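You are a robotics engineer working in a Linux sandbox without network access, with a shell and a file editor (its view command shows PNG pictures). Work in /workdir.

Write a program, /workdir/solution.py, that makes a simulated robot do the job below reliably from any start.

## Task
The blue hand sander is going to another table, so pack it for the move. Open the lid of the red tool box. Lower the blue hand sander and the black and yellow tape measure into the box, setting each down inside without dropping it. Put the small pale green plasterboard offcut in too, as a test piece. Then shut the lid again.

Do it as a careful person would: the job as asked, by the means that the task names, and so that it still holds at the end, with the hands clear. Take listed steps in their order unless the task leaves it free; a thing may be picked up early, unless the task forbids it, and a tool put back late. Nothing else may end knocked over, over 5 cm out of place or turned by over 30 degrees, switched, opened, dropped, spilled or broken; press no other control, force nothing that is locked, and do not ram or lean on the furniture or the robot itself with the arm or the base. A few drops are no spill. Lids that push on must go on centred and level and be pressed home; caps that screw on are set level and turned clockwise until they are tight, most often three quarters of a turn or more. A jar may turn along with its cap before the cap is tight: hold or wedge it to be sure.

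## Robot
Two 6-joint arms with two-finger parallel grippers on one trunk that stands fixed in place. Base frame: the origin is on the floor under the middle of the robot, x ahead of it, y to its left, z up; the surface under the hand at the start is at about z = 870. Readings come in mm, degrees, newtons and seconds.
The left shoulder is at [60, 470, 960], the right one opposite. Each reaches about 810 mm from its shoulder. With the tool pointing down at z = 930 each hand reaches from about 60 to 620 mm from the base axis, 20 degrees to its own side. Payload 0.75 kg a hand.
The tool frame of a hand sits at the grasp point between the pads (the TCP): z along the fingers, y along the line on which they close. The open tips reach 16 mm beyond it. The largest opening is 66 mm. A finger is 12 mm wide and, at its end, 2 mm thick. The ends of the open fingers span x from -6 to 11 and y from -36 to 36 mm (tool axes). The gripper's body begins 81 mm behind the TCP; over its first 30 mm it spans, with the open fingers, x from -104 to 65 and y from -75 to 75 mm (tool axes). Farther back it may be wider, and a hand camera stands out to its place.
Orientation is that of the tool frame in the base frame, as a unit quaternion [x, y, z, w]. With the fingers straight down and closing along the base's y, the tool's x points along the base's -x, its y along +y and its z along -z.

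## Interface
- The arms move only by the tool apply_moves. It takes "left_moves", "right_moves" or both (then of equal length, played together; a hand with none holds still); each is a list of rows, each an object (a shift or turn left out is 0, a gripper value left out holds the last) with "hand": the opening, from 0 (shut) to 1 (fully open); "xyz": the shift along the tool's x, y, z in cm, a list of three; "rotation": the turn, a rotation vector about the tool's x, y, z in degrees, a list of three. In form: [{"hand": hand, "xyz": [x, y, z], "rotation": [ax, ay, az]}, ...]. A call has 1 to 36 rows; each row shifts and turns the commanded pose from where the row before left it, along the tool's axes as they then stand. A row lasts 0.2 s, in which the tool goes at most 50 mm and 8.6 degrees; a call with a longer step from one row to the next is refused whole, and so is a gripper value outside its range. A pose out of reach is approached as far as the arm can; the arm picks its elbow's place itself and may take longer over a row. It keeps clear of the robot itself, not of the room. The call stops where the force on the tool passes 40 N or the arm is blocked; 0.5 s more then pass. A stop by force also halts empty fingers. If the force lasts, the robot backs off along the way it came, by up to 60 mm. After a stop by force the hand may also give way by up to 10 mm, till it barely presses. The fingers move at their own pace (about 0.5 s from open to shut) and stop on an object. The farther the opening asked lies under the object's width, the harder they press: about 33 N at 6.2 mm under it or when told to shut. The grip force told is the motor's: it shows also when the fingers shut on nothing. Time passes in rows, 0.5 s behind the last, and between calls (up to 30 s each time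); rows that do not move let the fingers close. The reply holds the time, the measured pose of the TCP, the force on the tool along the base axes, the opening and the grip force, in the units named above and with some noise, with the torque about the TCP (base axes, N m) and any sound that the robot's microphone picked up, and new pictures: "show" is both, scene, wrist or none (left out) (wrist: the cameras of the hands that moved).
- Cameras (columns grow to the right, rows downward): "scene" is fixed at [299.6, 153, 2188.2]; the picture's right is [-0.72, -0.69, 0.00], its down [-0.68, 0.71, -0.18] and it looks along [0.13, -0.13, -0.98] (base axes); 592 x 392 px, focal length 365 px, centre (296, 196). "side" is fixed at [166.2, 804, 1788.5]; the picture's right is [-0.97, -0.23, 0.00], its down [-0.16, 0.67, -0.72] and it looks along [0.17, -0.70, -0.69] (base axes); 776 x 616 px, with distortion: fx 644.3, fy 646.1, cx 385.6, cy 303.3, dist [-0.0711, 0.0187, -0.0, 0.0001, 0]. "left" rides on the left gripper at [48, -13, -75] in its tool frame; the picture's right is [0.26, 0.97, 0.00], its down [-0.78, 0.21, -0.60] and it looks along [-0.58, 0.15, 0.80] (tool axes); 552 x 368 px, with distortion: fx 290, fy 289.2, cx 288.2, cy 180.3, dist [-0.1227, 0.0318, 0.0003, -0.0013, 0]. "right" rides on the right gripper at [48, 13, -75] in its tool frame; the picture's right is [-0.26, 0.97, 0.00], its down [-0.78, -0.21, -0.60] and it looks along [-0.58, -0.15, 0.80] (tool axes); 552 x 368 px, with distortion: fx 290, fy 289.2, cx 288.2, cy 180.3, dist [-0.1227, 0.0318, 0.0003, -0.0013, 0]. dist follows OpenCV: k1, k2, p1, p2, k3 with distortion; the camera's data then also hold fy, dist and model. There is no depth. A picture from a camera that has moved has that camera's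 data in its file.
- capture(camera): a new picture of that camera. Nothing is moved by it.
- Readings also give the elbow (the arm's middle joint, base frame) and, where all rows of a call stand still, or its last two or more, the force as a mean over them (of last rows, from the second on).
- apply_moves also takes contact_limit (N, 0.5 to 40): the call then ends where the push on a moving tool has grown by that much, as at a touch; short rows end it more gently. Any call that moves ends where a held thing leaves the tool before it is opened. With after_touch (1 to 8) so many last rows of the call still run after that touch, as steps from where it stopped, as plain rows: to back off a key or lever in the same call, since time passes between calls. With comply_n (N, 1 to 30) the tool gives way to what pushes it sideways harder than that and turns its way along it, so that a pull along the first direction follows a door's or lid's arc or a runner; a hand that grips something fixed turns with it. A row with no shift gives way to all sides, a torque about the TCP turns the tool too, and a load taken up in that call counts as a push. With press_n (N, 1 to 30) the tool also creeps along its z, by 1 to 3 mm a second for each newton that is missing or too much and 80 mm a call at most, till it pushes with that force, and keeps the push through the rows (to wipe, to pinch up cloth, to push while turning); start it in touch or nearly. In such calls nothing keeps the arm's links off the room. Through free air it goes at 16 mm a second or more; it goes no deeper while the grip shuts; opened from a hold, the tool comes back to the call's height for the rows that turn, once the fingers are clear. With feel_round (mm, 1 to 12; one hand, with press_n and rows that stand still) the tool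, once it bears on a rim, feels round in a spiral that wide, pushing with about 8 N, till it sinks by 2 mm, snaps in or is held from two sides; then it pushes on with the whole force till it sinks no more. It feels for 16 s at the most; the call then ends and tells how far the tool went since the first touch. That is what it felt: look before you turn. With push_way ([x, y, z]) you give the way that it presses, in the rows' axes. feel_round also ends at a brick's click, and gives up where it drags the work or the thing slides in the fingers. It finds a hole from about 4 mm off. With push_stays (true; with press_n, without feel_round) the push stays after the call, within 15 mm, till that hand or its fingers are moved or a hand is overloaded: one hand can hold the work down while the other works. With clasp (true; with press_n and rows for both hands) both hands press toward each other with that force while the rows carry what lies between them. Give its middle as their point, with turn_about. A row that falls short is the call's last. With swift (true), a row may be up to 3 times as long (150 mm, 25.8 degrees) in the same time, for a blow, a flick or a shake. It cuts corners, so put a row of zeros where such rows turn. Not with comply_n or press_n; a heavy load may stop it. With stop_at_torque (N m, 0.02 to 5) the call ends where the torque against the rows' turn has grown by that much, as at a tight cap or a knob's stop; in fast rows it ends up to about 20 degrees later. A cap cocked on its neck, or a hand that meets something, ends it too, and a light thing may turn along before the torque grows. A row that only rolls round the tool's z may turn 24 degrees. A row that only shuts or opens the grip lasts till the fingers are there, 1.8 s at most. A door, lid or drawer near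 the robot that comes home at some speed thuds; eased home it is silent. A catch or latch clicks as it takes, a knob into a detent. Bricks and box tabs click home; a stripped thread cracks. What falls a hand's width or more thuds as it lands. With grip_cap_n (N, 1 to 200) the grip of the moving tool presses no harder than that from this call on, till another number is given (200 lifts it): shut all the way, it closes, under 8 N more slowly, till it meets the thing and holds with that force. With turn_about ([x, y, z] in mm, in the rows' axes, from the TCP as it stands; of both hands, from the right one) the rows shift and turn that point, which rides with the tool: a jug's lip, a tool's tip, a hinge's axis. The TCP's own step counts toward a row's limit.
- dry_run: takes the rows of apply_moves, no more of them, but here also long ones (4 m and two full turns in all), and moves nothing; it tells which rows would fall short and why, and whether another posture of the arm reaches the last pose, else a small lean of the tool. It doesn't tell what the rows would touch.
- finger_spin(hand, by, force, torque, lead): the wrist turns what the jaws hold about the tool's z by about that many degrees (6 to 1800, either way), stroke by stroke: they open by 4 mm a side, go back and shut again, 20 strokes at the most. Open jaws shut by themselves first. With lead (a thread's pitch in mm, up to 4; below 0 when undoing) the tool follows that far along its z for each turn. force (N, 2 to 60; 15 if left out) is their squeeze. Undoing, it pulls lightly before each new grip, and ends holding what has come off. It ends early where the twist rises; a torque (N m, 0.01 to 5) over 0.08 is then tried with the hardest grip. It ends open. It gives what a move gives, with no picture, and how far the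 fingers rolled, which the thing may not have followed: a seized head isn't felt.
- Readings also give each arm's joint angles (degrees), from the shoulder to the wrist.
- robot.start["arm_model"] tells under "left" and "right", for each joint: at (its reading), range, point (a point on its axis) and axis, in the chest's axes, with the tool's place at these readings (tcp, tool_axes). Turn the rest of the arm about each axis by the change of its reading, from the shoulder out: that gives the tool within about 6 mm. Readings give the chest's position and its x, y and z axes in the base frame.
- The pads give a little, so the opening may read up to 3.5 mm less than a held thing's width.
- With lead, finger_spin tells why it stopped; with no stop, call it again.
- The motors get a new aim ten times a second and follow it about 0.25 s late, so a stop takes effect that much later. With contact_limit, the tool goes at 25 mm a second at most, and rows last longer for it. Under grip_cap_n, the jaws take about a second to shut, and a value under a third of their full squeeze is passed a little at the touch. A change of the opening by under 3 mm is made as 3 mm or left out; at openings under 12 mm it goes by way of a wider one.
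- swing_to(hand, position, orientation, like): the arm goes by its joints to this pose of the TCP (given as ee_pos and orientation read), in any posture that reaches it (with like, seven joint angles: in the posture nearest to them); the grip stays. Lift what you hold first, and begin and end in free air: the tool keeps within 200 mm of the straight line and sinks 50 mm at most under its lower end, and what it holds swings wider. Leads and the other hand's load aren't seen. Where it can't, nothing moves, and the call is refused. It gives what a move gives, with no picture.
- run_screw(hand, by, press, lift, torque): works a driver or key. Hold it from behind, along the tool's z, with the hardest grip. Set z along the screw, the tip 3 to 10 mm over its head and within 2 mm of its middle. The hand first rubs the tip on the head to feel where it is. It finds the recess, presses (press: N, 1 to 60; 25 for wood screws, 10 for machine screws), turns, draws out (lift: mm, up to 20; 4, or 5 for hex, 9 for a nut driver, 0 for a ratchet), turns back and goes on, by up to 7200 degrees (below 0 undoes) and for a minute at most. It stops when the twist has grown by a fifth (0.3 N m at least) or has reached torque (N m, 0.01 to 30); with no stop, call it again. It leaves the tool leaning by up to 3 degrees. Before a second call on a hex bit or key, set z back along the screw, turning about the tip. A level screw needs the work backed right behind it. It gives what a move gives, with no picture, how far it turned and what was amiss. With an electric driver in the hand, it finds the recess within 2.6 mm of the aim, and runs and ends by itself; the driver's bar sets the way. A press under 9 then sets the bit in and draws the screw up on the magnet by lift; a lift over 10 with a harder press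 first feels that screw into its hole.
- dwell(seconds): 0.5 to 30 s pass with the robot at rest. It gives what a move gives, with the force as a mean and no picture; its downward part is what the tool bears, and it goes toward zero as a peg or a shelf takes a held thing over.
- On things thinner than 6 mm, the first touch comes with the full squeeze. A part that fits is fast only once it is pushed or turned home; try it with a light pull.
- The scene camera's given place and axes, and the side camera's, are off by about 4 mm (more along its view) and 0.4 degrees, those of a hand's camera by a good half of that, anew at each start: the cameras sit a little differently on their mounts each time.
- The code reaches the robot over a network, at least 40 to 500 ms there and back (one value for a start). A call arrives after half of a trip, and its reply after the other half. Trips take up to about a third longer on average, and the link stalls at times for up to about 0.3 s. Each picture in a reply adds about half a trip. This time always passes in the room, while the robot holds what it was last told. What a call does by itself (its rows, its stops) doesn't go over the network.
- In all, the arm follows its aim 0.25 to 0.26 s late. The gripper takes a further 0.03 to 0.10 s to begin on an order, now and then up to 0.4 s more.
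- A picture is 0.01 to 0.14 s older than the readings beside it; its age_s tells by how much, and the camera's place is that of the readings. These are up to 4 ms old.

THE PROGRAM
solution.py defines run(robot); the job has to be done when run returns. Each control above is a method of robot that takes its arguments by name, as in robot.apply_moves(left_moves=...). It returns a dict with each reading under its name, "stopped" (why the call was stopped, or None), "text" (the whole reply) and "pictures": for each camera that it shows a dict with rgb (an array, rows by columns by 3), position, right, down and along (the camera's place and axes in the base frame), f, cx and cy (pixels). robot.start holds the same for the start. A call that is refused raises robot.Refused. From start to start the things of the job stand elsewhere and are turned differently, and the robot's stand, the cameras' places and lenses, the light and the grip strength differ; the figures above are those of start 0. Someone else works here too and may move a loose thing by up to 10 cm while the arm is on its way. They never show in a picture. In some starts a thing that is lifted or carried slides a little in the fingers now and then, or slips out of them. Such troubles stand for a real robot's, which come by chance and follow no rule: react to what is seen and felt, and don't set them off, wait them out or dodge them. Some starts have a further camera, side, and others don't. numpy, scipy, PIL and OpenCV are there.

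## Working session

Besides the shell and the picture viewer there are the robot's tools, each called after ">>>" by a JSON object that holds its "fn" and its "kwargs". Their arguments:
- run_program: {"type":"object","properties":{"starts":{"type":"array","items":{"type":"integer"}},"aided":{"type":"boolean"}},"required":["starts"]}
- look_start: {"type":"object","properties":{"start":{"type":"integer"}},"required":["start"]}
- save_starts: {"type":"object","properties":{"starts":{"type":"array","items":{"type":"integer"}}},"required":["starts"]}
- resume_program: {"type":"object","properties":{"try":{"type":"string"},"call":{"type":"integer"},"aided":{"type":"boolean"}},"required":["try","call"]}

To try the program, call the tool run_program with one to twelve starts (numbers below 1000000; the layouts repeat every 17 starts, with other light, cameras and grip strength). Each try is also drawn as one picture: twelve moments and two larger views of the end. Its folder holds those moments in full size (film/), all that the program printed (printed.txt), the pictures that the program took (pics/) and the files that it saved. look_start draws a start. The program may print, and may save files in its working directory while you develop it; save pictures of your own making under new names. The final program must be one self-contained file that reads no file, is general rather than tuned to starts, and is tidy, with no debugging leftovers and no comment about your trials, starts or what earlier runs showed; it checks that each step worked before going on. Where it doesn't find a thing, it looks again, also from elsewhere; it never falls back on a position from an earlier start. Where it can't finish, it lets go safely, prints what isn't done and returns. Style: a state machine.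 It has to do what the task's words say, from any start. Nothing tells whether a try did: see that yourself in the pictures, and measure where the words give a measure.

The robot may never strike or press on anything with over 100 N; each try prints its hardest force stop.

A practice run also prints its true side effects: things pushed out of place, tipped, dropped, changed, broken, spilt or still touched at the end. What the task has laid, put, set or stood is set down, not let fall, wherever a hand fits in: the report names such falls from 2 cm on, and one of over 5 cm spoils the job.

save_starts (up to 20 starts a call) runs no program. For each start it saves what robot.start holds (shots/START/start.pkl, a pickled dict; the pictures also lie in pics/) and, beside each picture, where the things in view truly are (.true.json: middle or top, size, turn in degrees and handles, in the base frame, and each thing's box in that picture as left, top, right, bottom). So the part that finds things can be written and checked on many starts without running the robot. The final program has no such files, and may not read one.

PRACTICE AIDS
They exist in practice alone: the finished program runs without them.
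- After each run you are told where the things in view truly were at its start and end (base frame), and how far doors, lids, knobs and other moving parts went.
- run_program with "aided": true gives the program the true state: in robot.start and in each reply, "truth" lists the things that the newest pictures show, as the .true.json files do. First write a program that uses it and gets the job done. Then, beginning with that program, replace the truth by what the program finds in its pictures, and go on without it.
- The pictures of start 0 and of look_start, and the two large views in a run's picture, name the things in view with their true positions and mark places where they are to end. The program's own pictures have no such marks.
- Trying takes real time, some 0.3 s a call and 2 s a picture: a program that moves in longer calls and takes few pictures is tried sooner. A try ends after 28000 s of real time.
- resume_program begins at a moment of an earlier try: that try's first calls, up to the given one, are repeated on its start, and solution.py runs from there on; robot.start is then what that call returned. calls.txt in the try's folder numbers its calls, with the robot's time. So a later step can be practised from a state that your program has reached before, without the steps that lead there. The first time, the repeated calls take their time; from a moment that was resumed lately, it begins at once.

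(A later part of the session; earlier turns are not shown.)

```bash
cd /workdir && sed -n 261,660p src/70_job.py
```

```text
    def choose_lid_hands(self):
        def room_to_move(choice):
            arm, grip = choice
            tools = self.box.lid(np.array([0, HANDOVER_ANGLE + 3])) @ grip
            bend = joints_of(arm.shoulder, tools)[:, 2].min()
            return min(slack(arm.shoulder, tools).min(), 20) + min(bend, 55) + 5 * (arm.side == "right")

        choices = [(arm, grip) for arm in self.arms for grip in handle_grips(arm.sign)]
        self.lifter, self.handle_grip = max(choices, key=room_to_move)
        self.helper = next(arm for arm in self.arms if arm is not self.lifter)

    # ------------------------------------------------------------------ states: finding out

    def survey(self):
        """Finds the box and the things."""
        self.park()
        box_found = False
        for thing in self.things:
            thing.found = False
        for view in self.views():
            if not box_found and self.find_box(view):
                box_found = True
                self.find_clutter(view)
            for thing in self.things:
                thing.found = thing.found or box_found and self.find_thing(thing, view)
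            if all(thing.found for thing in self.things):
                self.park()
                return self.decide if all(arm.calibrated for arm in self.arms) else self.calibrate
        missing = ", ".join(thing.name for thing in self.things if not thing.found)
        raise Setback(f"not found: {missing if box_found else 'the box'}")

    def calibrate(self):
        """Each hand looks at the lid, to learn where it truly is."""
        for arm in self.arms:
            view, pose = self.view_of_lid(arm), arm.pose()
            seeds = [pose @ spin(Z, twist) @ inverse(pose) @ self.box.pose for twist in (-8, 0, 8)]
            fit = max((Box(seed, self.box.angle).fit(view, 30, 0.01) for seed in seeds), key=lambda fit: fit.matched)
            true_pose = self.box.pose @ inverse(fit.box.pose) @ pose
            if fit.quality < 0.55 or length(position(true_pose) - position(pose)) > 35:
                raise Setback(f"the {arm.side} hand does not see the lid where it should be")
            arm.calibrate(true_pose)
            self.park()
        return self.decide

    def decide(self):
        """Chooses the next step of the job."""
        waiting = [thing for thing in self.things if not thing.packed]
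        lid_open = self.box.angle > 85
        self.choose_lid_hands()
        if lid_open and self.choose_retaking():
            return self.approach
        if not waiting:
            return self.take_open_lid if lid_open else self.finish
        least = GRAZING_MARGIN if self.dead_ends else TIGHT_MARGIN
        for wanted, most_shifts in ((FAIR_MARGIN, 2), (least, 6)):
            if lid_open and self.choose_move(waiting[0], True, wanted):
                return self.approach
            awkward = waiting[0] if lid_open else self.first_awkward(waiting, wanted)
            if awkward is None:
                return self.raise_lid
            if awkward.shifts < most_shifts and self.choose_shift(awkward, least):
                return self.approach
        self.dead_ends += 1
        if self.dead_ends > MOST_DEAD_ENDS:
            return self.give_up
        return self.take_open_lid if lid_open else self.raise_lid

    # ------------------------------------------------------------------ states: the lid

    def take_handle(self):
        arm = self.lifter
        self.held_box = self.box_as_seen(arm)
        grip = self.held_box.lid() @ self.handle_grip
        self.travel(arm, grip @ shift(-80 * Z))
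        arm.grip(HANDLE_GAP)
        arm.move(grip @ shift(-50 * Z))
        arm.move(grip @ shift(-25 * Z), step=10)
        arm.settle(4)
        arm.push(grip, step=10)
        arm.push(shift(-max(arm.above(grip) + 2, 0) * Z) @ grip)
        arm.grip(0)
        if not 16 < arm.gap < 32:
            raise Setback("the hand missed the lid's handle")
        self.lid_holders.add(arm)
        arm.goal = arm.pose()
        self.handle_hold = inverse(self.held_box.lid()) @ arm.goal

    def swing_handle(self, angle, move):
        """Swings the hand on the handle about the hinge; tells how far the lid truly went."""
        arm, box, hold = self.lifter, self.held_box, self.handle_hold
        before = box.angle
        try:
            move(*box.lid(steps(lid_angle(box, hold, arm.goal), angle, 2)) @ hold, step=8)
        except Setback as setback:
            print(f"{setback}; at long reach the joints' friction alone can cause that")
        self.box.angle = box.angle = lid_angle(box, hold, arm.pose())
        if arm.gap < 14:
            raise Setback("the handle slipped out of the hand")
        return box.angle - before

    def turn_by_handle(self, angle):
        """Swings the lid in short stages, each of which makes up for the sag of the one before."""
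        box, rising = self.held_box, angle > 10
        for _ in range(9):
            rest = angle - box.angle
            if rest < 1.5 if rising else rest > -1.5 or "click" in self.lifter.report:
                return
            self.swing_handle(box.angle + np.clip(rest, -5, 5), self.lifter.move)

    def turn_on_finger(self, angle):
        arm = self.helper
        arm.move(*(under_lid(self.box, arm.sign, step) for step in steps(self.box.angle, angle, 3)), step=11)
        arm.settle(4)
        self.box.angle = angle

    def leave_handle(self):
        self.lifter.grip(HANDLE_GAP)
        self.lid_holders.discard(self.lifter)
        self.lifter.move(self.lifter.goal @ shift(-80 * Z))
        self.travel(self.lifter, self.lifter.home)
        self.lifter.grip(OPEN_GAP)

    def leave_lid(self):
        self.lid_holders.discard(self.helper)
        self.helper.move(self.helper.goal @ shift(-85 * Z), step=12)
        self.helper.grip(OPEN_GAP)

    def turn_by_side_wall(self, angle):
        """Pinches the lid's side wall and swings the lid to an angle, keeping the hand level."""
        arm, box = self.helper, self.box
        arm.grip(0, LID_PINCH)
        if not 1.5 < arm.gap < 12:
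            raise Setback("the hand missed the lid's side wall")
        self.lid_holders.add(arm)
        arm.goal = level = arm.pose()
        hold = inverse(box.lid()) @ level
        for stage in np.array_split(steps(box.angle, angle, 3), 4):
            arm.move(*shift(position(box.lid(stage) @ hold) - position(level)) @ level, step=11)
            box.angle = lid_angle(box, hold, arm.pose())
        if arm.gap < 1.5:
            raise Setback("the lid slipped out of the hand")
        arm.grip(LID_GAP)

    def raise_lid(self):
        """One hand raises the lid a little by its handle; the other waits in front of it."""
        self.helper.grip(LID_GAP)
        self.travel(self.helper, under_lid(self.box, self.helper.sign, HANDOVER_ANGLE, ENTRY_DROP) @ shift(-85 * Z))
        self.take_handle()
        self.turn_by_handle(HANDOVER_ANGLE)
        if self.box.angle < HANDOVER_ANGLE - 4:
            raise Setback("the lid did not come up")
        return self.prop_lid

    def prop_lid(self):
        """The other hand puts a finger under the lid's corner and takes its weight."""
        angle = self.box.angle
        self.confirm_box()
        arm, box = self.helper, Box(self.box.pose, angle)
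        inside = under_lid(box, arm.sign, box.angle, ENTRY_DROP)
        arm.move(inside @ shift(-60 * Z))
        arm.settle()
        self.lid_holders.add(arm)
        arm.move(inside, step=10)
        arm.push(under_lid(box, arm.sign, box.angle, 8), step=6)
        self.leave_handle()
        if not self.find_box(self.fixed_view(), (0, HANDOVER_ANGLE)) or self.box.angle < 10:
            raise Setback("the lid does not rest on the finger")
        return self.swing_open

    def swing_open(self):
        """The finger lifts the lid till the hand can pinch its side wall and swing it back."""
        self.box.angle = HANDOVER_ANGLE
        self.turn_on_finger(PINCH_ANGLE)
        self.turn_by_side_wall(NEARLY_OPEN)
        if self.box.angle < 90:
            raise Setback("the lid did not swing open")
        self.box.angle = Box.OPEN
        self.leave_lid()
        return self.survey

    def take_open_lid(self):
        """One hand takes the open lid by its side wall and swings it forward."""
        arm = self.helper
        arm.grip(LID_GAP)
        self.travel(arm, astride_open_lid(self.box, arm.sign) @ shift(-100 * Z))
        self.confirm_box()
        pinch = astride_open_lid(self.box, arm.sign)
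        arm.move(pinch @ shift(-50 * Z))
        arm.settle()
        arm.move(pinch, step=10)
        arm.settle(4)
        self.turn_by_side_wall(PINCH_ANGLE - 4)
        return self.lower_lid

    def lower_lid(self):
        """The lid comes most of the way down on the finger, and the other hand takes its handle."""
        self.turn_on_finger(HANDOVER_ANGLE)
        self.take_handle()
        return self.ease_shut

    def ease_shut(self):
        """The finger leaves, and the hand on the handle eases the lid home."""
        arm, box = self.lifter, self.held_box
        if self.helper in self.lid_holders:
            self.helper.move(shift(-16 * Z) @ self.helper.pose(), step=8)
            self.leave_lid()
        self.turn_by_handle(5)
        for angle in np.arange(3.5, -11, -1.5):
            if "click" in arm.report or self.swing_handle(angle, arm.push) > -0.3 and box.angle < 2 and angle < 0:
                break
        shut = "click" in arm.report or box.angle < 3
        self.box.angle = 0
        self.leave_handle()
        if not shut:
            raise Setback("the lid did not go home")
        return self.survey

    # ------------------------------------------------------------------ states: the things

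    def approach(self):
        """Brings the open hand over the thing, and looks till it is sure of the thing's place."""
        arm, thing = self.arm, self.thing
        for _ in range(4):
            tool = thing.pose @ self.grasp
            self.travel(arm, tool @ LOOK if self.pull is None else look_pose(position(thing.pose), tool))
            off = self.sight(arm, thing)
            if off < 8:
                return self.pick if self.pull is None else self.drag
            if off > 15 and not self.choose_move(thing, self.into_box, self.least_margin):
                break
        raise Setback(f"the hand can't get at the {thing.name}")

    def pick(self):
        arm, thing = self.arm, self.thing
        arm.move(thing.pose @ self.grasp @ shift([8, 0, -42]))
        arm.settle()
        if self.sight(arm, thing) > 12:
            raise Setback(f"the {thing.name} has moved")
        tool = thing.pose @ self.grasp
        arm.grip(thing.opening)
        arm.move(tool @ shift(-35 * Z))
        arm.settle(2)
        if thing.flat:
            arm.move(shift(20 * Z) @ tool, step=8)
            arm.settle()
            if arm.land(tool, 12) > 8:
                raise Setback(f"a finger came down on the {thing.name}")
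        else:
            arm.move(tool, step=8)
            if arm.blocked():
                raise Setback(f"a finger came down on the {thing.name}")
            arm.settle(4)
        arm.grip(0)
        if abs(arm.gap - thing.width + 1.5) > 6:
            raise Setback(f"the hand missed the {thing.name}")
        self.holding, self.grasp = True, turned(self.grasp, spin(X, -thing.tipping(self.grasp)))
        arm.move(*raised(arm.shoulder, arm.goal, range(10, LIFT_HEIGHT + 1, 10)), step=10)
        return self.carry

    def check_hold(self):
        if self.arm.gap < self.thing.width - 10:
            raise Setback(f"the {self.thing.name} slipped out of the hand")

    def carry(self):
        arm = self.arm
        self.check_hold()
        self.find_box(self.fixed_view())
        plan = self.plan_placing(self.thing, self.into_box, TIGHT_MARGIN, self.grasp)
        self.spot = plan[1] if plan else self.spot
        way = way_in(arm.shoulder, self.spot @ self.grasp)
        self.travel(arm, way[0 if self.into_box else -3])
        self.check_hold()
        if self.into_box:
            if self.load_has_slid():
                return self.carry
            in_box = inverse(self.box.pose) @ self.spot
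            self.confirm_box()
            self.spot = self.box.pose @ in_box
        return self.set_down

    def shun_spot(self):
        self.clutter.append((self.spot, (-10, -10, 0), (10, 10, 30)))
        raise Setback(f"something is in the way of the {self.thing.name}")

    def set_down(self):
        arm, thing = self.arm, self.thing
        tool = self.spot @ self.grasp
        way = way_in(arm.shoulder, tool)
        for part in (way[:2], way[2:4], way[4:-1]) if self.into_box else (way[-2:-1],):
            arm.move(*part, step=10)
            if arm.blocked():
                self.shun_spot()
            arm.settle(5)
        if arm.land(tool) > 30:
            self.shun_spot()
        self.check_hold()
        arm.grip(thing.width + RELEASE_PLAY)
        self.holding, thing.pose, thing.packed = False, self.spot, self.into_box
        thing.shifts, thing.falls = thing.shifts + 1, 0
        arm.move(*way_out(arm.shoulder, tool)[:None if self.into_box else 3], step=12)
        arm.grip(OPEN_GAP)
        return self.survey

    def drag(self):
        """Draws a flat thing that lies too far off for a grasp nearer with the fingertips."""
        arm, tool = self.arm, self.thing.pose @ self.grasp
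        arm.grip(DRAG_GAP)
        arm.move(*raised(arm.shoulder, tool, (40,)))
        arm.settle()
        arm.land(tool)
        arm.push(shift(-7 * Z) @ arm.goal, shift(self.pull - 7 * Z) @ arm.goal, step=7)
        arm.move(*raised(arm.shoulder, shift(-0.1 * self.pull) @ arm.goal, (30, 60)))
        arm.grip(OPEN_GAP)
        self.thing.pose = shift(self.pull) @ self.thing.pose
        self.thing.shifts += 1
        return self.survey

    # ------------------------------------------------------------------ states: the end

    def back_off(self, arm):
        """Takes a hand that is low or near something straight back and up."""
        level = abs(arm.goal[2, 2]) < 0.5
        clear = TABLE + (Box.RIM + 90 if self.box.covers(position(arm.goal)) else 100)
        rise = 0 if level else max(clear - position(arm.goal)[2], 0)
        if rise or self.room(arm).clearance(arm.shoulder, arm.goal, arm.gap) < SAFE_MARGIN:
            back = 0 if self.holding and arm is self.arm else 85 if level else 35
            way = raised(arm.shoulder, arm.goal @ shift(-back * Z), np.linspace(0, rise, 6))
            arm.move(*way[slack(arm.shoulder, way) > -10], arm.goal if rise + back == 0 else way[-1], step=12)

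    def recover(self):
        """Goes on from wherever a setback has left the hands."""
        if self.box is None:
            return self.survey
        for arm in self.arms:
            arm.wait()
        if self.holding and abs(self.arm.gap - self.thing.width) < 10:
            self.back_off(self.arm)
            return self.carry
        self.holding = False
        if self.lifter in self.lid_holders and 14 < self.lifter.gap < 32:
            return self.ease_shut
        self.lid_holders.discard(self.lifter)
        for arm in self.arms:
            if arm not in self.lid_holders:
                arm.grip(max(arm.gap, HANDLE_GAP))
                self.back_off(arm)
                arm.grip(OPEN_GAP)
        if self.helper in self.lid_holders:
            self.travel(self.lifter, self.lifter.home)
            self.helper.grip(LID_GAP)
            self.find_box(self.fixed_view(), range(0, Box.OPEN + 1, 15))
            if 0 < self.box.angle < 85:
                return self.lower_lid
            self.leave_lid()
        return self.survey

    def finish(self):
        if self.box.angle > 0:
            raise Setback("the lid is not shut")
        print("the sander, the tape measure and the offcut are in the box, and its lid is shut")
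        for thing in self.things:
            if thing.falls:
                print(f"not done: the {thing.name} fell into the box and could not be set down")

    def put_load_down(self):
        if self.holding:
            self.into_box = False
            self.carry()()

    def let_lid_down(self):
        if self.lifter in self.lid_holders:
            self.ease_shut()
        elif self.helper in self.lid_holders:
            self.helper.grip(LID_GAP)
            self.turn_on_finger(7)
            self.leave_lid()

    def give_up(self):
        """Lets go of everything as gently as it can, and tells what is not done."""
        for step in (self.put_load_down, self.let_lid_down, self.park):
            try:
                step()
            except (Setback, self.robot.Refused) as setback:
                print(f"{step.__name__}: {setback}")
        undone = [f"the {thing.name} is not in the box" for thing in self.things if not thing.packed]
        if self.box is None or self.box.angle > 0:
            undone.append("the lid is not known to be shut")
        print("not done: " + "; ".join(undone or ["the last check failed"]))


def run(robot):
    Job(robot).run()
```

```bash
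cd /workdir && ls runs | tail -30 && cat dev/trace.py && cat dev/tr.py
```

```text
021_start53
021_start54
021_start55
021_start56
021_start57
022_start33
022_start48
023_start48
024_start48
025_start33
026_start58
026_start59
026_start60
026_start61
026_start62
026_start63
026_start64
026_start65
027_start66
027_start67
027_start68
027_start69
027_start70
027_start71
028_start66
028_start69
028_start71
028_start72
028_start73
028_start74


# ==== DEV ONLY ====
import pickle, traceback, functools
np.set_printoptions(suppress=True,linewidth=200,precision=1)
_LOG=[]; _STATE={'n':0}; _F=open('trace.txt','w'); _print=print
def print(*a,**k):
    _print(*a,file=_F,flush=True)
    if a and not str(a[0]).startswith((' ','==')): _print(f"[#{_STATE['n']}]",*[str(x).replace('the force on the tool passed its limit at','').split('(the readings')[0].split('; the commanded')[0] for x in a])
class _Robot:
    def __init__(s,r): s._r=r; s.start=r.start; s.Refused=r.Refused
    def __getattr__(s,n):
        f=getattr(s._r,n)
        def g(**k):
            r=f(**k); _STATE['n']+=1; _STATE['t']=r.get('clock',_STATE.get('t',0)); _STATE['last']=r
            _LOG.append((n,k,r)); return r
        return g
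def _wrap(cls,name,after):
    f=getattr(cls,name)
    @functools.wraps(f)
    def g(s,*a,**k):
        try: r=f(s,*a,**k)
        except BaseException as e:
            after(s,e,*a,**k); raise
        after(s,r,*a,**k); return r
    setattr(cls,name,g)
def _sent(a,r,rows,**k):
    rep=_STATE['last']; import sys
    fr=sys._getframe(2); names=[]
    while fr and len(names)<3:
        if fr.f_code.co_name not in('g','move','push','send'): names.append(fr.f_code.co_name)
        fr=fr.f_back
    heard=[l for l in a.report.split('\n') if l.startswith('heard')]
    print(f"   #{_STATE['n']} t{_STATE['t']:.0f} {a.side[0]} {'<'.join(n for n in names[:2] if n!='run')} n{len(rows)} p{position(a.pose()).round()} e{position(a.pose())-position(a.goal)} r{length(rotation(a.goal@inverse(a.pose()))):.1f} lag{position(a.reading)[2]-position(a.command)[2]:.1f} g{a.gap} F{np.round(rep[a.side+'_wrist_force']).astype(int)}",*heard)
_wrap(Arm,'send',_sent)
_wrap(Arm,'calibrate',lambda a,r,T: print('  calibrated',a.side,a.shoulder-SHOULDERS[a.side],a.joint_errors,_STATE.get('q')))
def _p(T): return f"{position(T).round()} {heading(T[:3,0]):.1f}"
_wrap(Job,'find_box',lambda j,r,*v: print(f"  #{_STATE['n']} box",r,j.box and _p(j.box.pose),j.box and round(j.box.angle,1),_STATE.get('q')))
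_wrap(Job,'find_thing',lambda j,r,t,v: print('  ',t.name,r,t.pose is not None and _p(t.pose),t.packed))
_wrap(Job,'sight',lambda j,r,a,t: print(f"  #{_STATE['n']} sight",r,_p(t.pose),_STATE.get('q')))
_wrap(Job,'box_as_seen',lambda j,r,a: print(f"  #{_STATE['n']} seen",r if isinstance(r,BaseException) else (_p(r.pose),round(r.angle,1)),_STATE.get('q')))
_wrap(Job,'load_has_slid',lambda j,r: print(f"  #{_STATE['n']} load" if r is False else 'slid',r,_STATE.get('q')))
_VIEWS={}
def _fitted(f,r,view,model,*a):
    import sys
    key=getattr(sys._getframe(2).f_locals.get('self'),'name','box')
    d=_VIEWS.setdefault(id(view),(_STATE['n'],view,{}))[2]
    if key not in d or f.matched>d[key].matched: d[key]=f
    _STATE['q']=f'q{d[key].quality:.2f} m{d[key].matched:.0f} x{d[key].x}'
_wrap(Fit,'__init__',_fitted)
def _dump():
    for n,view,d in _VIEWS.values():
        im=view.rgb.astype(np.uint8); im[view.hidden>0]//=2
        for f in d.values():
            if f.quality>0:
                for (u,v),s,m in zip(*f.marks): cv2.circle(im,(int(round(u)),int(round(v))),0 if view.doubt==FIXED_CAMERA_DOUBT else 1,(0,255,0) if s>.5 and abs(m)<1.3 else (255,0,255),-1)
        cv2.imwrite(f'fit{n:03d}.png',im[:,:,::-1])
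def _mv(j,r,t,ib,least):
    if r is not True: print('  no move for',t.name,ib,least); return
    T=t.pose@j.grasp
    print('  move',t.name,ib,least,'tilt',round(float(np.degrees(np.arccos(np.clip(-T[2,2],-1,1))))),'joints',joints_of(j.arm.shoulder,T).round(),'pull' if j.pull is not None else 'spot',j.pull if j.pull is not None else _p((inverse(j.box.pose) if ib else np.eye(4))@j.spot))
_wrap(Job,'choose_move',_mv)
def _announce(name):
    f=getattr(Job,name)
    @functools.wraps(f)
    def g(s):
        print(f"== {name} #{_STATE['n']}"); _LOG.append(('state',name,None))
        if name in _HOOKS: _HOOKS[name](s)
        return f(s)
    setattr(Job,name,g)
_HOOKS={}
for _n in 'survey calibrate decide raise_lid prop_lid swing_open take_open_lid lower_lid ease_shut approach pick carry set_down drag recover finish give_up'.split(): _announce(_n)
def run(robot):
    try: Job(_Robot(robot)).run()
    except SystemExit: print('EXIT')
    except Exception: print(traceback.format_exc())
    finally: _print(' '.join(k for m,k,_ in _LOG if m=='state' and k not in('decide','survey','approach','carry','prop_lid','swing_open','lower_lid','ease_shut','calibrate')),f"t={_STATE.get('t')}"); _dump(); pickle.dump((robot.start,_LOG),open('log.pkl','wb'))
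import pickle,sys,re,numpy as np
# tr.py run [names] : print calls at which true things moved
def moves(d,names=None,thr=2.0):
    start,log=pickle.load(open(d+'/log.pkl','rb'))
    lines={}
    for l in open(d+'/trace.txt'):
        m=re.match(r'   #(\d+) ',l)
        if m: lines[int(m.group(1))]=re.sub(' +',' ',l.strip())
    last={}; n=0; st=''
    for t in start.get('truth',[]): last[t['name']]=t
    for m,k,r in log:
        if m=='state': st=k; continue
        n+=1
        for t in r.get('truth',[]) or []:
            nm=t['name']
            if nm=='plasterboard offcut' and t['centre'][0]>780: continue
            if names and not any(x==nm or (x in nm and 'box' not in nm) for x in names): continue
            o=last.get(nm)
            if o is None: last[nm]=t; continue
            dd=np.subtract(t['centre'],o['centre']); dy=(t.get('yaw',0)-o.get('yaw',0)+180)%360-180
            if np.linalg.norm(dd)>=thr or abs(dy)>=2:
                yield n,st,nm,dd,dy,t,lines.get(n,m); last[nm]=t
if __name__=='__main__':
    for n,st,nm,dd,dy,t,l in moves(sys.argv[1],sys.argv[2:]): print(n,st,nm[-8:],dd,dy,t['centre'],'tilt',t.get('tilt'),t.get('now',''),'|',l[:120])
```

```bash
cd /workdir/dev && cat x5.py; grep -v '^   #' ../runs/028_start69/trace.txt | cut -c1-170 | sed -n 1,120p; python3 tr.py ../runs/028_start69 | cut -c1-260 | head -60
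```

```text
# fault injection: the load leaves the hand over the box
_F5={'done':0}
def _kind(j): return int(abs(j.robot.start['truth'][0]['centre'][0]*7+j.robot.start['left_wrist_force'][0]*10))
def _drop(j,when):
    k=_kind(j)
    if not _F5['done'] and j.into_box and j.thing is j.things[k%3]:
        _F5['done']=1; print('INJECT',j.thing.name,when); j.arm.grip(60); j.arm.grip(0); raise Setback('left the tool')
_HOOKS['set_down']=lambda j:_drop(j,'set_down')
== survey #0
  #1 box True [445.  43. 870.] 5.0 0 q0.93 m174 x[ 4.3  0.7  0.  -0.   0.   0.1  1.4]
   hand sander True [458. 423. 870.] 141.3 False
   tape measure True [ 534. -339.  870.] 72.4 False
   plasterboard offcut True [ 641. -344.  870.] 73.6 False
== calibrate #1
  calibrated left [-9.1 -2.5 -0.7] [ 0.  -0.   0.   2.5  1.1  2.5] q0.92 m183 x[-11.5 -26.9   6.7  -1.5  -0.4  -6.6   0. ]
  calibrated right [-16.5  14.3  -8.8] [ 0.   0.   0.  -3.4 -2.2 -5.8] q0.86 m167 x[-11.3  -5.8   5.3   2.    5.   -4.    0. ]
== decide #7
  move plasterboard offcut False 5.0 tilt 36 joints [-1. 61. 40. 36. 72. 96.] spot [ 380. -460.  870.] 120.0
== approach #7
  #9 sight 3.593006540700463 [ 638. -346.  871.] 73.6 q0.92 m132 x[-3.1 -2.2  0.8 -2.4  1.  -0.1]
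== pick #9
  #11 sight 1.283932106523053 [ 637. -345.  870.] 73.6 q0.94 m142 x[-0.6  1.2  0.   0.1 -0.3  0.5]
== carry #29
  #30 box True [445.  43. 870.] 5.0 0 q0.93 m174 x[-1.5 -0.   0.  -0.  -0.   0.   1.5]
== set_down #31
== survey #46
  #48 box True [445.  43. 870.] 5.0 0 q0.93 m175 x[-1.5  0.   0.  -0.  -0.  -0.   1.4]
   hand sander True [458. 423. 870.] 141.3 False
   tape measure True [ 534. -339.  870.] 72.3 False
   plasterboard offcut True [ 386. -463.  870.] -61.4 False
== decide #48
== raise_lid #48
  #53 seen ('[444.  43. 868.] 5.0', np.float64(1.2)) q0.89 m175 x[ 2.9 -0.2 -2.  -0.1 -1.2 -0.  -2.8]
== prop_lid #65
  #66 box True [446.  43. 870.] 4.9 19.7 q0.78 m98 x[ 1.5  0.1  0.  -0.  -0.  -0.1 -1. ]
  #74 box True [445.  46. 870.] 5.0 23.9 q0.85 m142 x[-1.5  2.5  0.  -0.   0.   0.1  4.2]
== swing_open #74
== survey #84
  #86 box True [449.  50. 870.] 6.6 105 q0.70 m152 x[-1.1 -0.1 -0.3  0.  -0.  -0.  -0. ]
   hand sander True [458. 423. 870.] 141.2 False
   tape measure True [ 533. -339.  870.] 76.7 False
   plasterboard offcut True [ 386. -462.  870.] -61.9 False
== decide #86
  move hand sander True 13.0 tilt 0 joints [-7. 26. 83.  0. 71. 32.] spot [-35.  85.   5.] 90.0
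== approach #86
  #88 sight 5.77431913861259 [453. 422. 868.] 141.8 q0.67 m151 x[ 7.8 -4.4 -2.2  1.1  0.  -0.1]
== pick #88
  #90 sight 1.1121104767248806 [453. 422. 867.] 141.8 q0.86 m158 x[10.2 -5.7 -2.7  0.7 -0.7 -0.2]
== carry #96
  #97 box True [449.  50. 870.] 6.7 105 q0.70 m153 x[-0.8 -0.1 -0.3  0.  -0.   0.  -0. ]
  #99 load False q0.65 m75 x[-0.7  1.8  4.5  1.9  0.1 -0.1]
  #100 box True [448.  50. 870.] 6.6 105 q0.70 m106 x[ 1.9  0.4 -0.1  0.   0.  -0.1 -1.3]
== set_down #100
INJECT hand sander set_down
set_down: left the tool
== recover #102
== survey #108
  #110 box True [448.  50. 870.] 6.6 105 q0.70 m153 x[-1.1 -0.1 -0.4  0.  -0.  -0.  -0. ]
   hand sander True [410.  68. 875.] -84.8 True
   tape measure True [ 533. -339.  870.] 76.8 False
   plasterboard offcut True [ 386. -463.  870.] -61.7 False
== decide #110
  move hand sander True 5.0 tilt 12 joints [-43.  50.  43. -11.  89.  42.] spot [-35.  85.   5.] -90.0
== approach #110
  #112 sight 3.4641393955968143 [407.  68. 875.] -85.4 q0.74 m138 x[-2.8 -0.2  0.3 -0.6 -0.6 -0.5]
== pick #112
  #116 sight 3.3382107783642008 [407.  66. 873.] -85.2 q0.81 m126 x[ 0.4  3.9  2.1 -0.6 -1.2  1.3]
== carry #123
  #124 box True [448.  50. 870.] 6.6 105 q0.72 m107 x[-2.1 -0.2 -0.2  0.   0.  -0.  -0. ]
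  #126 load False q0.60 m63 x[  6.2 -20.9  -2.9  -7.4  -2.2   4.5]
  #127 box True [448.  50. 870.] 6.7 105 q0.68 m106 x[-2.  -0.4 -0.2  0.  -0.   0.  -0. ]
== set_down #127
set_down: something is in the way of the hand sander
== recover #130
== carry #133
  #134 box True [448.  50. 870.] 6.7 105 q0.69 m108 x[ 3.   0.5 -0.1  0.   0.  -0.1 -1.7]
  #136 load False q0.53 m58 x[  9.5 -31.1  -0.6  -9.8  -0.7   6. ]
  #137 box True [448.  50. 870.] 6.7 105 q0.70 m109 x[ 2.7  0.3 -0.1  0.   0.  -0.  -1.5]
== set_down #137
== survey #153
  #155 box True [444.  90. 870.] 4.4 105 q0.71 m154 x[ 2.6 -1.4 -0.1  0.   0.   0.1 -1.1]
   hand sander True [422. 174. 875.] -85.6 True
   tape measure True [ 533. -339.  870.] 77.3 False
   plasterboard offcut True [ 386. -462.  870.] -61.6 False
== decide #155
  move tape measure True 13.0 tilt 36 joints [ -0.  38.  75.  39.  65. -94.] spot [ 35. -45.   5.] 45.0
== approach #155
  #157 sight 10.396322762387774 [ 530. -348.  865.] 74.8 q0.49 m36 x[-11.3 -44.8  -6.    0.2  -0.9  -2.3]
  #159 sight 4.9780310128595735 [ 530. -343.  863.] 74.9 q0.56 m39 x[ 0.5  4.1 -2.3 -0.3 -0.3  0.1]
== pick #159
  #162 sight 4.037074337612599 [ 529. -347.  865.] 73.9 q0.50 m32 x[-0.  -3.6  1.6 -0.2 -1.4 -1. ]
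== carry #170
  #171 box True [444.  90. 870.] 4.4 105 q0.70 m153 x[ 1.8  0.2 -0.1  0.   0.   0.1 -1.2]
  #173 load False q0.57 m24 x[ 4.8  4.7  3.1 -1.9 -0.6  2.8]
  #174 box True [444.  90. 870.] 4.5 105 q0.71 m116 x[ 2.   0.  -0.1  0.   0.   0.1 -1.2]
== set_down #174
== survey #192
  #194 box True [444.  90. 870.] 4.4 105 q0.70 m154 x[ 2.1  0.5 -0.1  0.   0.   0.  -1.3]
   hand sander True [422. 174. 875.] -85.6 True
   tape measure True [482.  48. 875.] 49.4 True
   plasterboard offcut True [ 386. -463.  870.] -60.9 False
== decide #194
  no move for plasterboard offcut True 13.0
  move plasterboard offcut False 5.0 tilt 0 joints [ -1.  17. 105.  -0.  58.  60.] spot [ 440. -280.  870.] 30.0
== approach #194
  #196 sight 7.3019147284273815 [ 382. -457.  867.] -60.9 q0.89 m131 x[-3.6  5.3 -3.4  0.2 -0.6  0. ]
== pick #196
  #198 sight 0.39551426221018104 [ 382. -457.  866.] -60.9 q0.94 m124 x[ 2.3 -6.9 -3.5  0.7  0.3  0.3]
== carry #212
  #213 box True [444.  90. 870.] 4.5 105 q0.70 m153 x[ 2.   0.2 -0.1  0.   0.   0.1 -1.2]
== set_down #214
== survey #229
  #231 box True [444.  90. 870.] 4.4 105 q0.70 m153 x[ 1.9  0.2 -0.1  0.   0.   0.1 -1.3]
   hand sander True [422. 174. 875.] -85.6 True
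   tape measure True [482.  48. 875.] 49.4 True
   plasterboard offcut True [ 442. -282.  870.] 29.3 False
== decide #231
  no move for plasterboard offcut True 13.0
  move plasterboard offcut True 5.0 tilt 6 joints [23. 28. 88.  1. 57. -6.] spot [ -15. -115.    5.] 45.0
== approach #231
  #233 sight 4.881852041587503 [ 438. -280.  868.] 29.4 q0.91 m113 x[-4.1  2.  -1.9 -0.9  1.2  0. ]
== pick #233
  #235 sight 0.8819376045193761 [ 438. -279.  867.] 29.6 q0.92 m119 x[ 7.5  3.1 -2.6 -0.4  1.   1. ]
== carry #249
  #250 box True [444.  90. 870.] 4.4 105 q0.70 m153 x[-1.7 -0.2 -0.3  0.  -0.  -0.1 -0. ]
  #252 load False q0.70 m77 x[-1.3 -1.8  3.6  0.2  1.   0.2]
  #253 box True [444.  90. 870.] 4.4 105 q0.69 m122 x[-1.6 -0.1 -0.3  0.  -0.  -0.1 -0. ]
== set_down #253
8 approach er flake [ 109. -300.    0.] -109.0 [940.0, -541.0, 877.0] tilt 0  | #8 t27 r travel<approach n23 p[ 632. -377. 952.] e[ 0.5 -0.8 1.1] r0.1 lag-1.1 g65.9 F[-22 1 -2]
8 approach er crumb [-115.  100.    1.] -90.0 [809.0, -50.0, 879.0] tilt 0  | #8 t27 r travel<approach n23 p[ 632. -377. 952.] e[ 0.5 -0.8 1.1] r0.1 lag-1.1 g65.9 F[-22 1 -2]
8 approach er flake [100. 131.   0.] 67.0 [1040.0, -410.0, 877.0] tilt 0  | #8 t27 r travel<approach n23 p[ 632. -377. 952.] e[ 0.5 -0.8 1.1] r0.1 lag-1.1 g65.9 F[-22 1 -2]
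8 approach er flake [ 10. 160.   0.] 159.0 [1050.0, -250.0, 877.0] tilt 0  | #8 t27 r travel<approach n23 p[ 632. -377. 952.] e[ 0.5 -0.8 1.1] r0.1 lag-1.1 g65.9 F[-22 1 -2]
9 approach er flake [-219.    9.    0.] -117.0 [831.0, -241.0, 877.0] tilt 0  | capture
9 approach er flake [ 109. -300.    0.] -109.0 [940.0, -541.0, 877.0] tilt 0  | capture
9 approach er crumb [ 115. -100.   -1.] 90.0 [924.0, -150.0, 878.0] tilt 0  | capture
9 approach er crumb [-115.  100.    1.] -90.0 [809.0, -50.0, 879.0] tilt 0  | capture
9 approach er flake [100. 131.   0.] 67.0 [1040.0, -410.0, 877.0] tilt 0  | capture
9 approach er flake [ 10. 160.   0.] 159.0 [1050.0, -250.0, 877.0] tilt 0  | capture
10 pick er flake [-219.    9.    0.] -117.0 [831.0, -241.0, 877.0] tilt 0  | #10 t29 r pick n2 p[ 631. -370. 923.] e[0.5 0.3 0.3] r0.4 lag0.7 g65.9 F[6 0 6]
10 pick er flake [ 109. -300.    0.] -109.0 [940.0, -541.0, 877.0] tilt 0  | #10 t29 r pick n2 p[ 631. -370. 923.] e[0.5 0.3 0.3] r0.4 lag0.7 g65.9 F[6 0 6]
10 pick er crumb [ 115. -100.   -1.] 90.0 [924.0, -150.0, 878.0] tilt 0  | #10 t29 r pick n2 p[ 631. -370. 923.] e[0.5 0.3 0.3] r0.4 lag0.7 g65.9 F[6 0 6]
10 pick er crumb [-115.  100.    1.] -90.0 [809.0, -50.0, 879.0] tilt 0  | #10 t29 r pick n2 p[ 631. -370. 923.] e[0.5 0.3 0.3] r0.4 lag0.7 g65.9 F[6 0 6]
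10 pick er flake [100. 131.   0.] 67.0 [1040.0, -410.0, 877.0] tilt 0  | #10 t29 r pick n2 p[ 631. -370. 923.] e[0.5 0.3 0.3] r0.4 lag0.7 g65.9 F[6 0 6]
10 pick er flake [ 10. 160.   0.] 159.0 [1050.0, -250.0, 877.0] tilt 0  | #10 t29 r pick n2 p[ 631. -370. 923.] e[0.5 0.3 0.3] r0.4 lag0.7 g65.9 F[6 0 6]
11 pick er flake [-219.    9.    0.] -117.0 [831.0, -241.0, 877.0] tilt 0  | capture
11 pick er flake [ 109. -300.    0.] -109.0 [940.0, -541.0, 877.0] tilt 0  | capture
11 pick er crumb [ 115. -100.   -1.] 90.0 [924.0, -150.0, 878.0] tilt 0  | capture
11 pick er crumb [-115.  100.    1.] -90.0 [809.0, -50.0, 879.0] tilt 0  | capture
11 pick er flake [100. 131.   0.] 67.0 [1040.0, -410.0, 877.0] tilt 0  | capture
11 pick er flake [ 10. 160.   0.] 159.0 [1050.0, -250.0, 877.0] tilt 0  | capture
12 pick er flake [-219.    9.    0.] -117.0 [831.0, -241.0, 877.0] tilt 0  | #12 t30 r grip<pick n2 p[ 631. -369. 922.] e[-0. 1.6 -0.6] r0.3 lag-0.2 g65.9 F[ 4 -1 5]
12 pick er flake [ 109. -300.    0.] -109.0 [940.0, -541.0, 877.0] tilt 0  | #12 t30 r grip<pick n2 p[ 631. -369. 922.] e[-0. 1.6 -0.6] r0.3 lag-0.2 g65.9 F[ 4 -1 5]
12 pick er crumb [ 115. -100.   -1.] 90.0 [924.0, -150.0, 878.0] tilt 0  | #12 t30 r grip<pick n2 p[ 631. -369. 922.] e[-0. 1.6 -0.6] r0.3 lag-0.2 g65.9 F[ 4 -1 5]
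12 pick er crumb [-115.  100.    1.] -90.0 [809.0, -50.0, 879.0] tilt 0  | #12 t30 r grip<pick n2 p[ 631. -369. 922.] e[-0. 1.6 -0.6] r0.3 lag-0.2 g65.9 F[ 4 -1 5]
12 pick er flake [100. 131.   0.] 67.0 [1040.0, -410.0, 877.0] tilt 0  | #12 t30 r grip<pick n2 p[ 631. -369. 922.] e[-0. 1.6 -0.6] r0.3 lag-0.2 g65.9 F[ 4 -1 5]
12 pick er flake [ 10. 160.   0.] 159.0 [1050.0, -250.0, 877.0] tilt 0  | #12 t30 r grip<pick n2 p[ 631. -369. 922.] e[-0. 1.6 -0.6] r0.3 lag-0.2 g65.9 F[ 4 -1 5]
13 pick er flake [-219.    9.    0.] -117.0 [831.0, -241.0, 877.0] tilt 0  | #13 t31 r pick n1 p[ 629. -369. 913.] e[-0.4 2.8 1.2] r0.3 lag0.1 g65.9 F[6 0 4]
13 pick er flake [ 109. -300.    0.] -109.0 [940.0, -541.0, 877.0] tilt 0  | #13 t31 r pick n1 p[ 629. -369. 913.] e[-0.4 2.8 1.2] r0.3 lag0.1 g65.9 F[6 0 4]
13 pick er crumb [ 115. -100.   -1.] 90.0 [924.0, -150.0, 878.0] tilt 0  | #13 t31 r pick n1 p[ 629. -369. 913.] e[-0.4 2.8 1.2] r0.3 lag0.1 g65.9 F[6 0 4]
13 pick er crumb [-115.  100.    1.] -90.0 [809.0, -50.0, 879.0] tilt 0  | #13 t31 r pick n1 p[ 629. -369. 913.] e[-0.4 2.8 1.2] r0.3 lag0.1 g65.9 F[6 0 4]
13 pick er flake [100. 131.   0.] 67.0 [1040.0, -410.0, 877.0] tilt 0  | #13 t31 r pick n1 p[ 629. -369. 913.] e[-0.4 2.8 1.2] r0.3 lag0.1 g65.9 F[6 0 4]
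13 pick er flake [ 10. 160.   0.] 159.0 [1050.0, -250.0, 877.0] tilt 0  | #13 t31 r pick n1 p[ 629. -369. 913.] e[-0.4 2.8 1.2] r0.3 lag0.1 g65.9 F[6 0 4]
14 pick er flake [-219.    9.    0.] -117.0 [831.0, -241.0, 877.0] tilt 0  | #14 t32 r settle<pick n1 p[ 628. -371. 912.] e[-0.4 1.5 0.4] r0.2 lag0.2 g65.9 F[-18 0 1]
14 pick er flake [ 109. -300.    0.] -109.0 [940.0, -541.0, 877.0] tilt 0  | #14 t32 r settle<pick n1 p[ 628. -371. 912.] e[-0.4 1.5 0.4] r0.2 lag0.2 g65.9 F[-18 0 1]
14 pick er crumb [ 115. -100.   -1.] 90.0 [924.0, -150.0, 878.0] tilt 0  | #14 t32 r settle<pick n1 p[ 628. -371. 912.] e[-0.4 1.5 0.4] r0.2 lag0.2 g65.9 F[-18 0 1]
14 pick er crumb [-115.  100.    1.] -90.0 [809.0, -50.0, 879.0] tilt 0  | #14 t32 r settle<pick n1 p[ 628. -371. 912.] e[-0.4 1.5 0.4] r0.2 lag0.2 g65.9 F[-18 0 1]
14 pick er flake [100. 131.   0.] 67.0 [1040.0, -410.0, 877.0] tilt 0  | #14 t32 r settle<pick n1 p[ 628. -371. 912.] e[-0.4 1.5 0.4] r0.2 lag0.2 g65.9 F[-18 0 1]
14 pick er flake [ 10. 160.   0.] 159.0 [1050.0, -250.0, 877.0] tilt 0  | #14 t32 r settle<pick n1 p[ 628. -371. 912.] e[-0.4 1.5 0.4] r0.2 lag0.2 g65.9 F[-18 0 1]
15 pick er flake [-219.    9.    0.] -117.0 [831.0, -241.0, 877.0] tilt 0  | #15 t34 r pick n3 p[ 633. -354. 898.] e[-1.9 -1.9 -5.7] r1.0 lag-0.6 g65.9 F[-24 0 0]
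15 pick er crumb [ 115. -100.   -1.] 90.0 [924.0, -150.0, 878.0] tilt 0  | #15 t34 r pick n3 p[ 633. -354. 898.] e[-1.9 -1.9 -5.7] r1.0 lag-0.6 g65.9 F[-24 0 0]
15 pick er flake [ 109. -300.    0.] -109.0 [940.0, -541.0, 877.0] tilt 0  | #15 t34 r pick n3 p[ 633. -354. 898.] e[-1.9 -1.9 -5.7] r1.0 lag-0.6 g65.9 F[-24 0 0]
15 pick er flake [100. 131.   0.] 67.0 [1040.0, -410.0, 877.0] tilt 0  | #15 t34 r pick n3 p[ 633. -354. 898.] e[-1.9 -1.9 -5.7] r1.0 lag-0.6 g65.9 F[-24 0 0]
15 pick er flake [ 10. 160.   0.] 159.0 [1050.0, -250.0, 877.0] tilt 0  | #15 t34 r pick n3 p[ 633. -354. 898.] e[-1.9 -1.9 -5.7] r1.0 lag-0.6 g65.9 F[-24 0 0]
16 pick er flake [-219.    9.    0.] -117.0 [831.0, -241.0, 877.0] tilt 0  | #16 t34 r settle<pick n1 p[ 635. -352. 902.] e[ 0.4 0.2 -2.1] r0.2 lag-28.3 g65.9 F[21 -2 -4]
16 pick er crumb [-115.  100.    1.] -90.0 [809.0, -50.0, 879.0] tilt 0  | #16 t34 r settle<pick n1 p[ 635. -352. 902.] e[ 0.4 0.2 -2.1] r0.2 lag-28.3 g65.9 F[21 -2 -4]
16 pick er crumb [ 115. -100.   -1.] 90.0 [924.0, -150.0, 878.0] tilt 0  | #16 t34 r settle<pick n1 p[ 635. -352. 902.] e[ 0.4 0.2 -2.1] r0.2 lag-28.3 g65.9 F[21 -2 -4]
16 pick er flake [ 109. -300.    0.] -109.0 [940.0, -541.0, 877.0] tilt 0  | #16 t34 r settle<pick n1 p[ 635. -352. 902.] e[ 0.4 0.2 -2.1] r0.2 lag-28.3 g65.9 F[21 -2 -4]
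16 pick er flake [100. 131.   0.] 67.0 [1040.0, -410.0, 877.0] tilt 0  | #16 t34 r settle<pick n1 p[ 635. -352. 902.] e[ 0.4 0.2 -2.1] r0.2 lag-28.3 g65.9 F[21 -2 -4]
16 pick er flake [ 10. 160.   0.] 159.0 [1050.0, -250.0, 877.0] tilt 0  | #16 t34 r settle<pick n1 p[ 635. -352. 902.] e[ 0.4 0.2 -2.1] r0.2 lag-28.3 g65.9 F[21 -2 -4]
17 pick er flake [-219.    9.    0.] -117.0 [831.0, -241.0, 877.0] tilt 0  | #17 t35 r land<pick n1 p[ 637. -352. 901.] e[2.1 0.8 5.7] r0.9 lag-3.9 g65.9 F[-11 0 0]
17 pick er crumb [-115.  100.    1.] -90.0 [809.0, -50.0, 879.0] tilt 0  | #17 t35 r land<pick n1 p[ 637. -352. 901.] e[2.1 0.8 5.7] r0.9 lag-3.9 g65.9 F[-11 0 0]
17 pick er flake [ 109. -300.    0.] -109.0 [940.0, -541.0, 877.0] tilt 0  | #17 t35 r land<pick n1 p[ 637. -352. 901.] e[2.1 0.8 5.7] r0.9 lag-3.9 g65.9 F[-11 0 0]
17 pick er flake [100. 131.   0.] 67.0 [1040.0, -410.0, 877.0] tilt 0  | #17 t35 r land<pick n1 p[ 637. -352. 901.] e[2.1 0.8 5.7] r0.9 lag-3.9 g65.9 F[-11 0 0]
17 pick er flake [ 10. 160.   0.] 159.0 [1050.0, -250.0, 877.0] tilt 0  | #17 t35 r land<pick n1 p[ 637. -352. 901.] e[2.1 0.8 5.7] r0.9 lag-3.9 g65.9 F[-11 0 0]
18 pick er flake [-219.    9.    0.] -117.0 [831.0, -241.0, 877.0] tilt 0  | #18 t36 r land<pick n1 p[ 637. -351. 897.] e[2.3 1.2 3.9] r0.5 lag1.6 g65.9 F[-5 0 4]
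18 pick er crumb [ 115. -100.   -1.] 90.0 [924.0, -150.0, 878.0] tilt 0  | #18 t36 r land<pick n1 p[ 637. -351. 897.] e[2.3 1.2 3.9] r0.5 lag1.6 g65.9 F[-5 0 4]
18 pick er crumb [-115.  100.    1.] -90.0 [809.0, -50.0, 879.0] tilt 0  | #18 t36 r land<pick n1 p[ 637. -351. 897.] e[2.3 1.2 3.9] r0.5 lag1.6 g65.9 F[-5 0 4]
18 pick er flake [ 109. -300.    0.] -109.0 [940.0, -541.0, 877.0] tilt 0  | #18 t36 r land<pick n1 p[ 637. -351. 897.] e[2.3 1.2 3.9] r0.5 lag1.6 g65.9 F[-5 0 4]Traceback (most recent call last):
  File "/workdir/dev/tr.py", line 24, in <module>
    for n,st,nm,dd,dy,t,l in moves(sys.argv[1],sys.argv[2:]): print(n,st,nm[-8:],dd,dy,t['centre'],'tilt',t.get('tilt'),t.get('now',''),'|',l[:120])
                                                              ~~~~~^^^^^^^^^^^^^^^^^^^^^^^^^^^^^^^^^^^^^^^^^^^^^^^^^^^^^^^^^^^^^^^^^^^^^^^^^^^^^^^^^
BrokenPipeError: [Errno 32] Broken pipe
```

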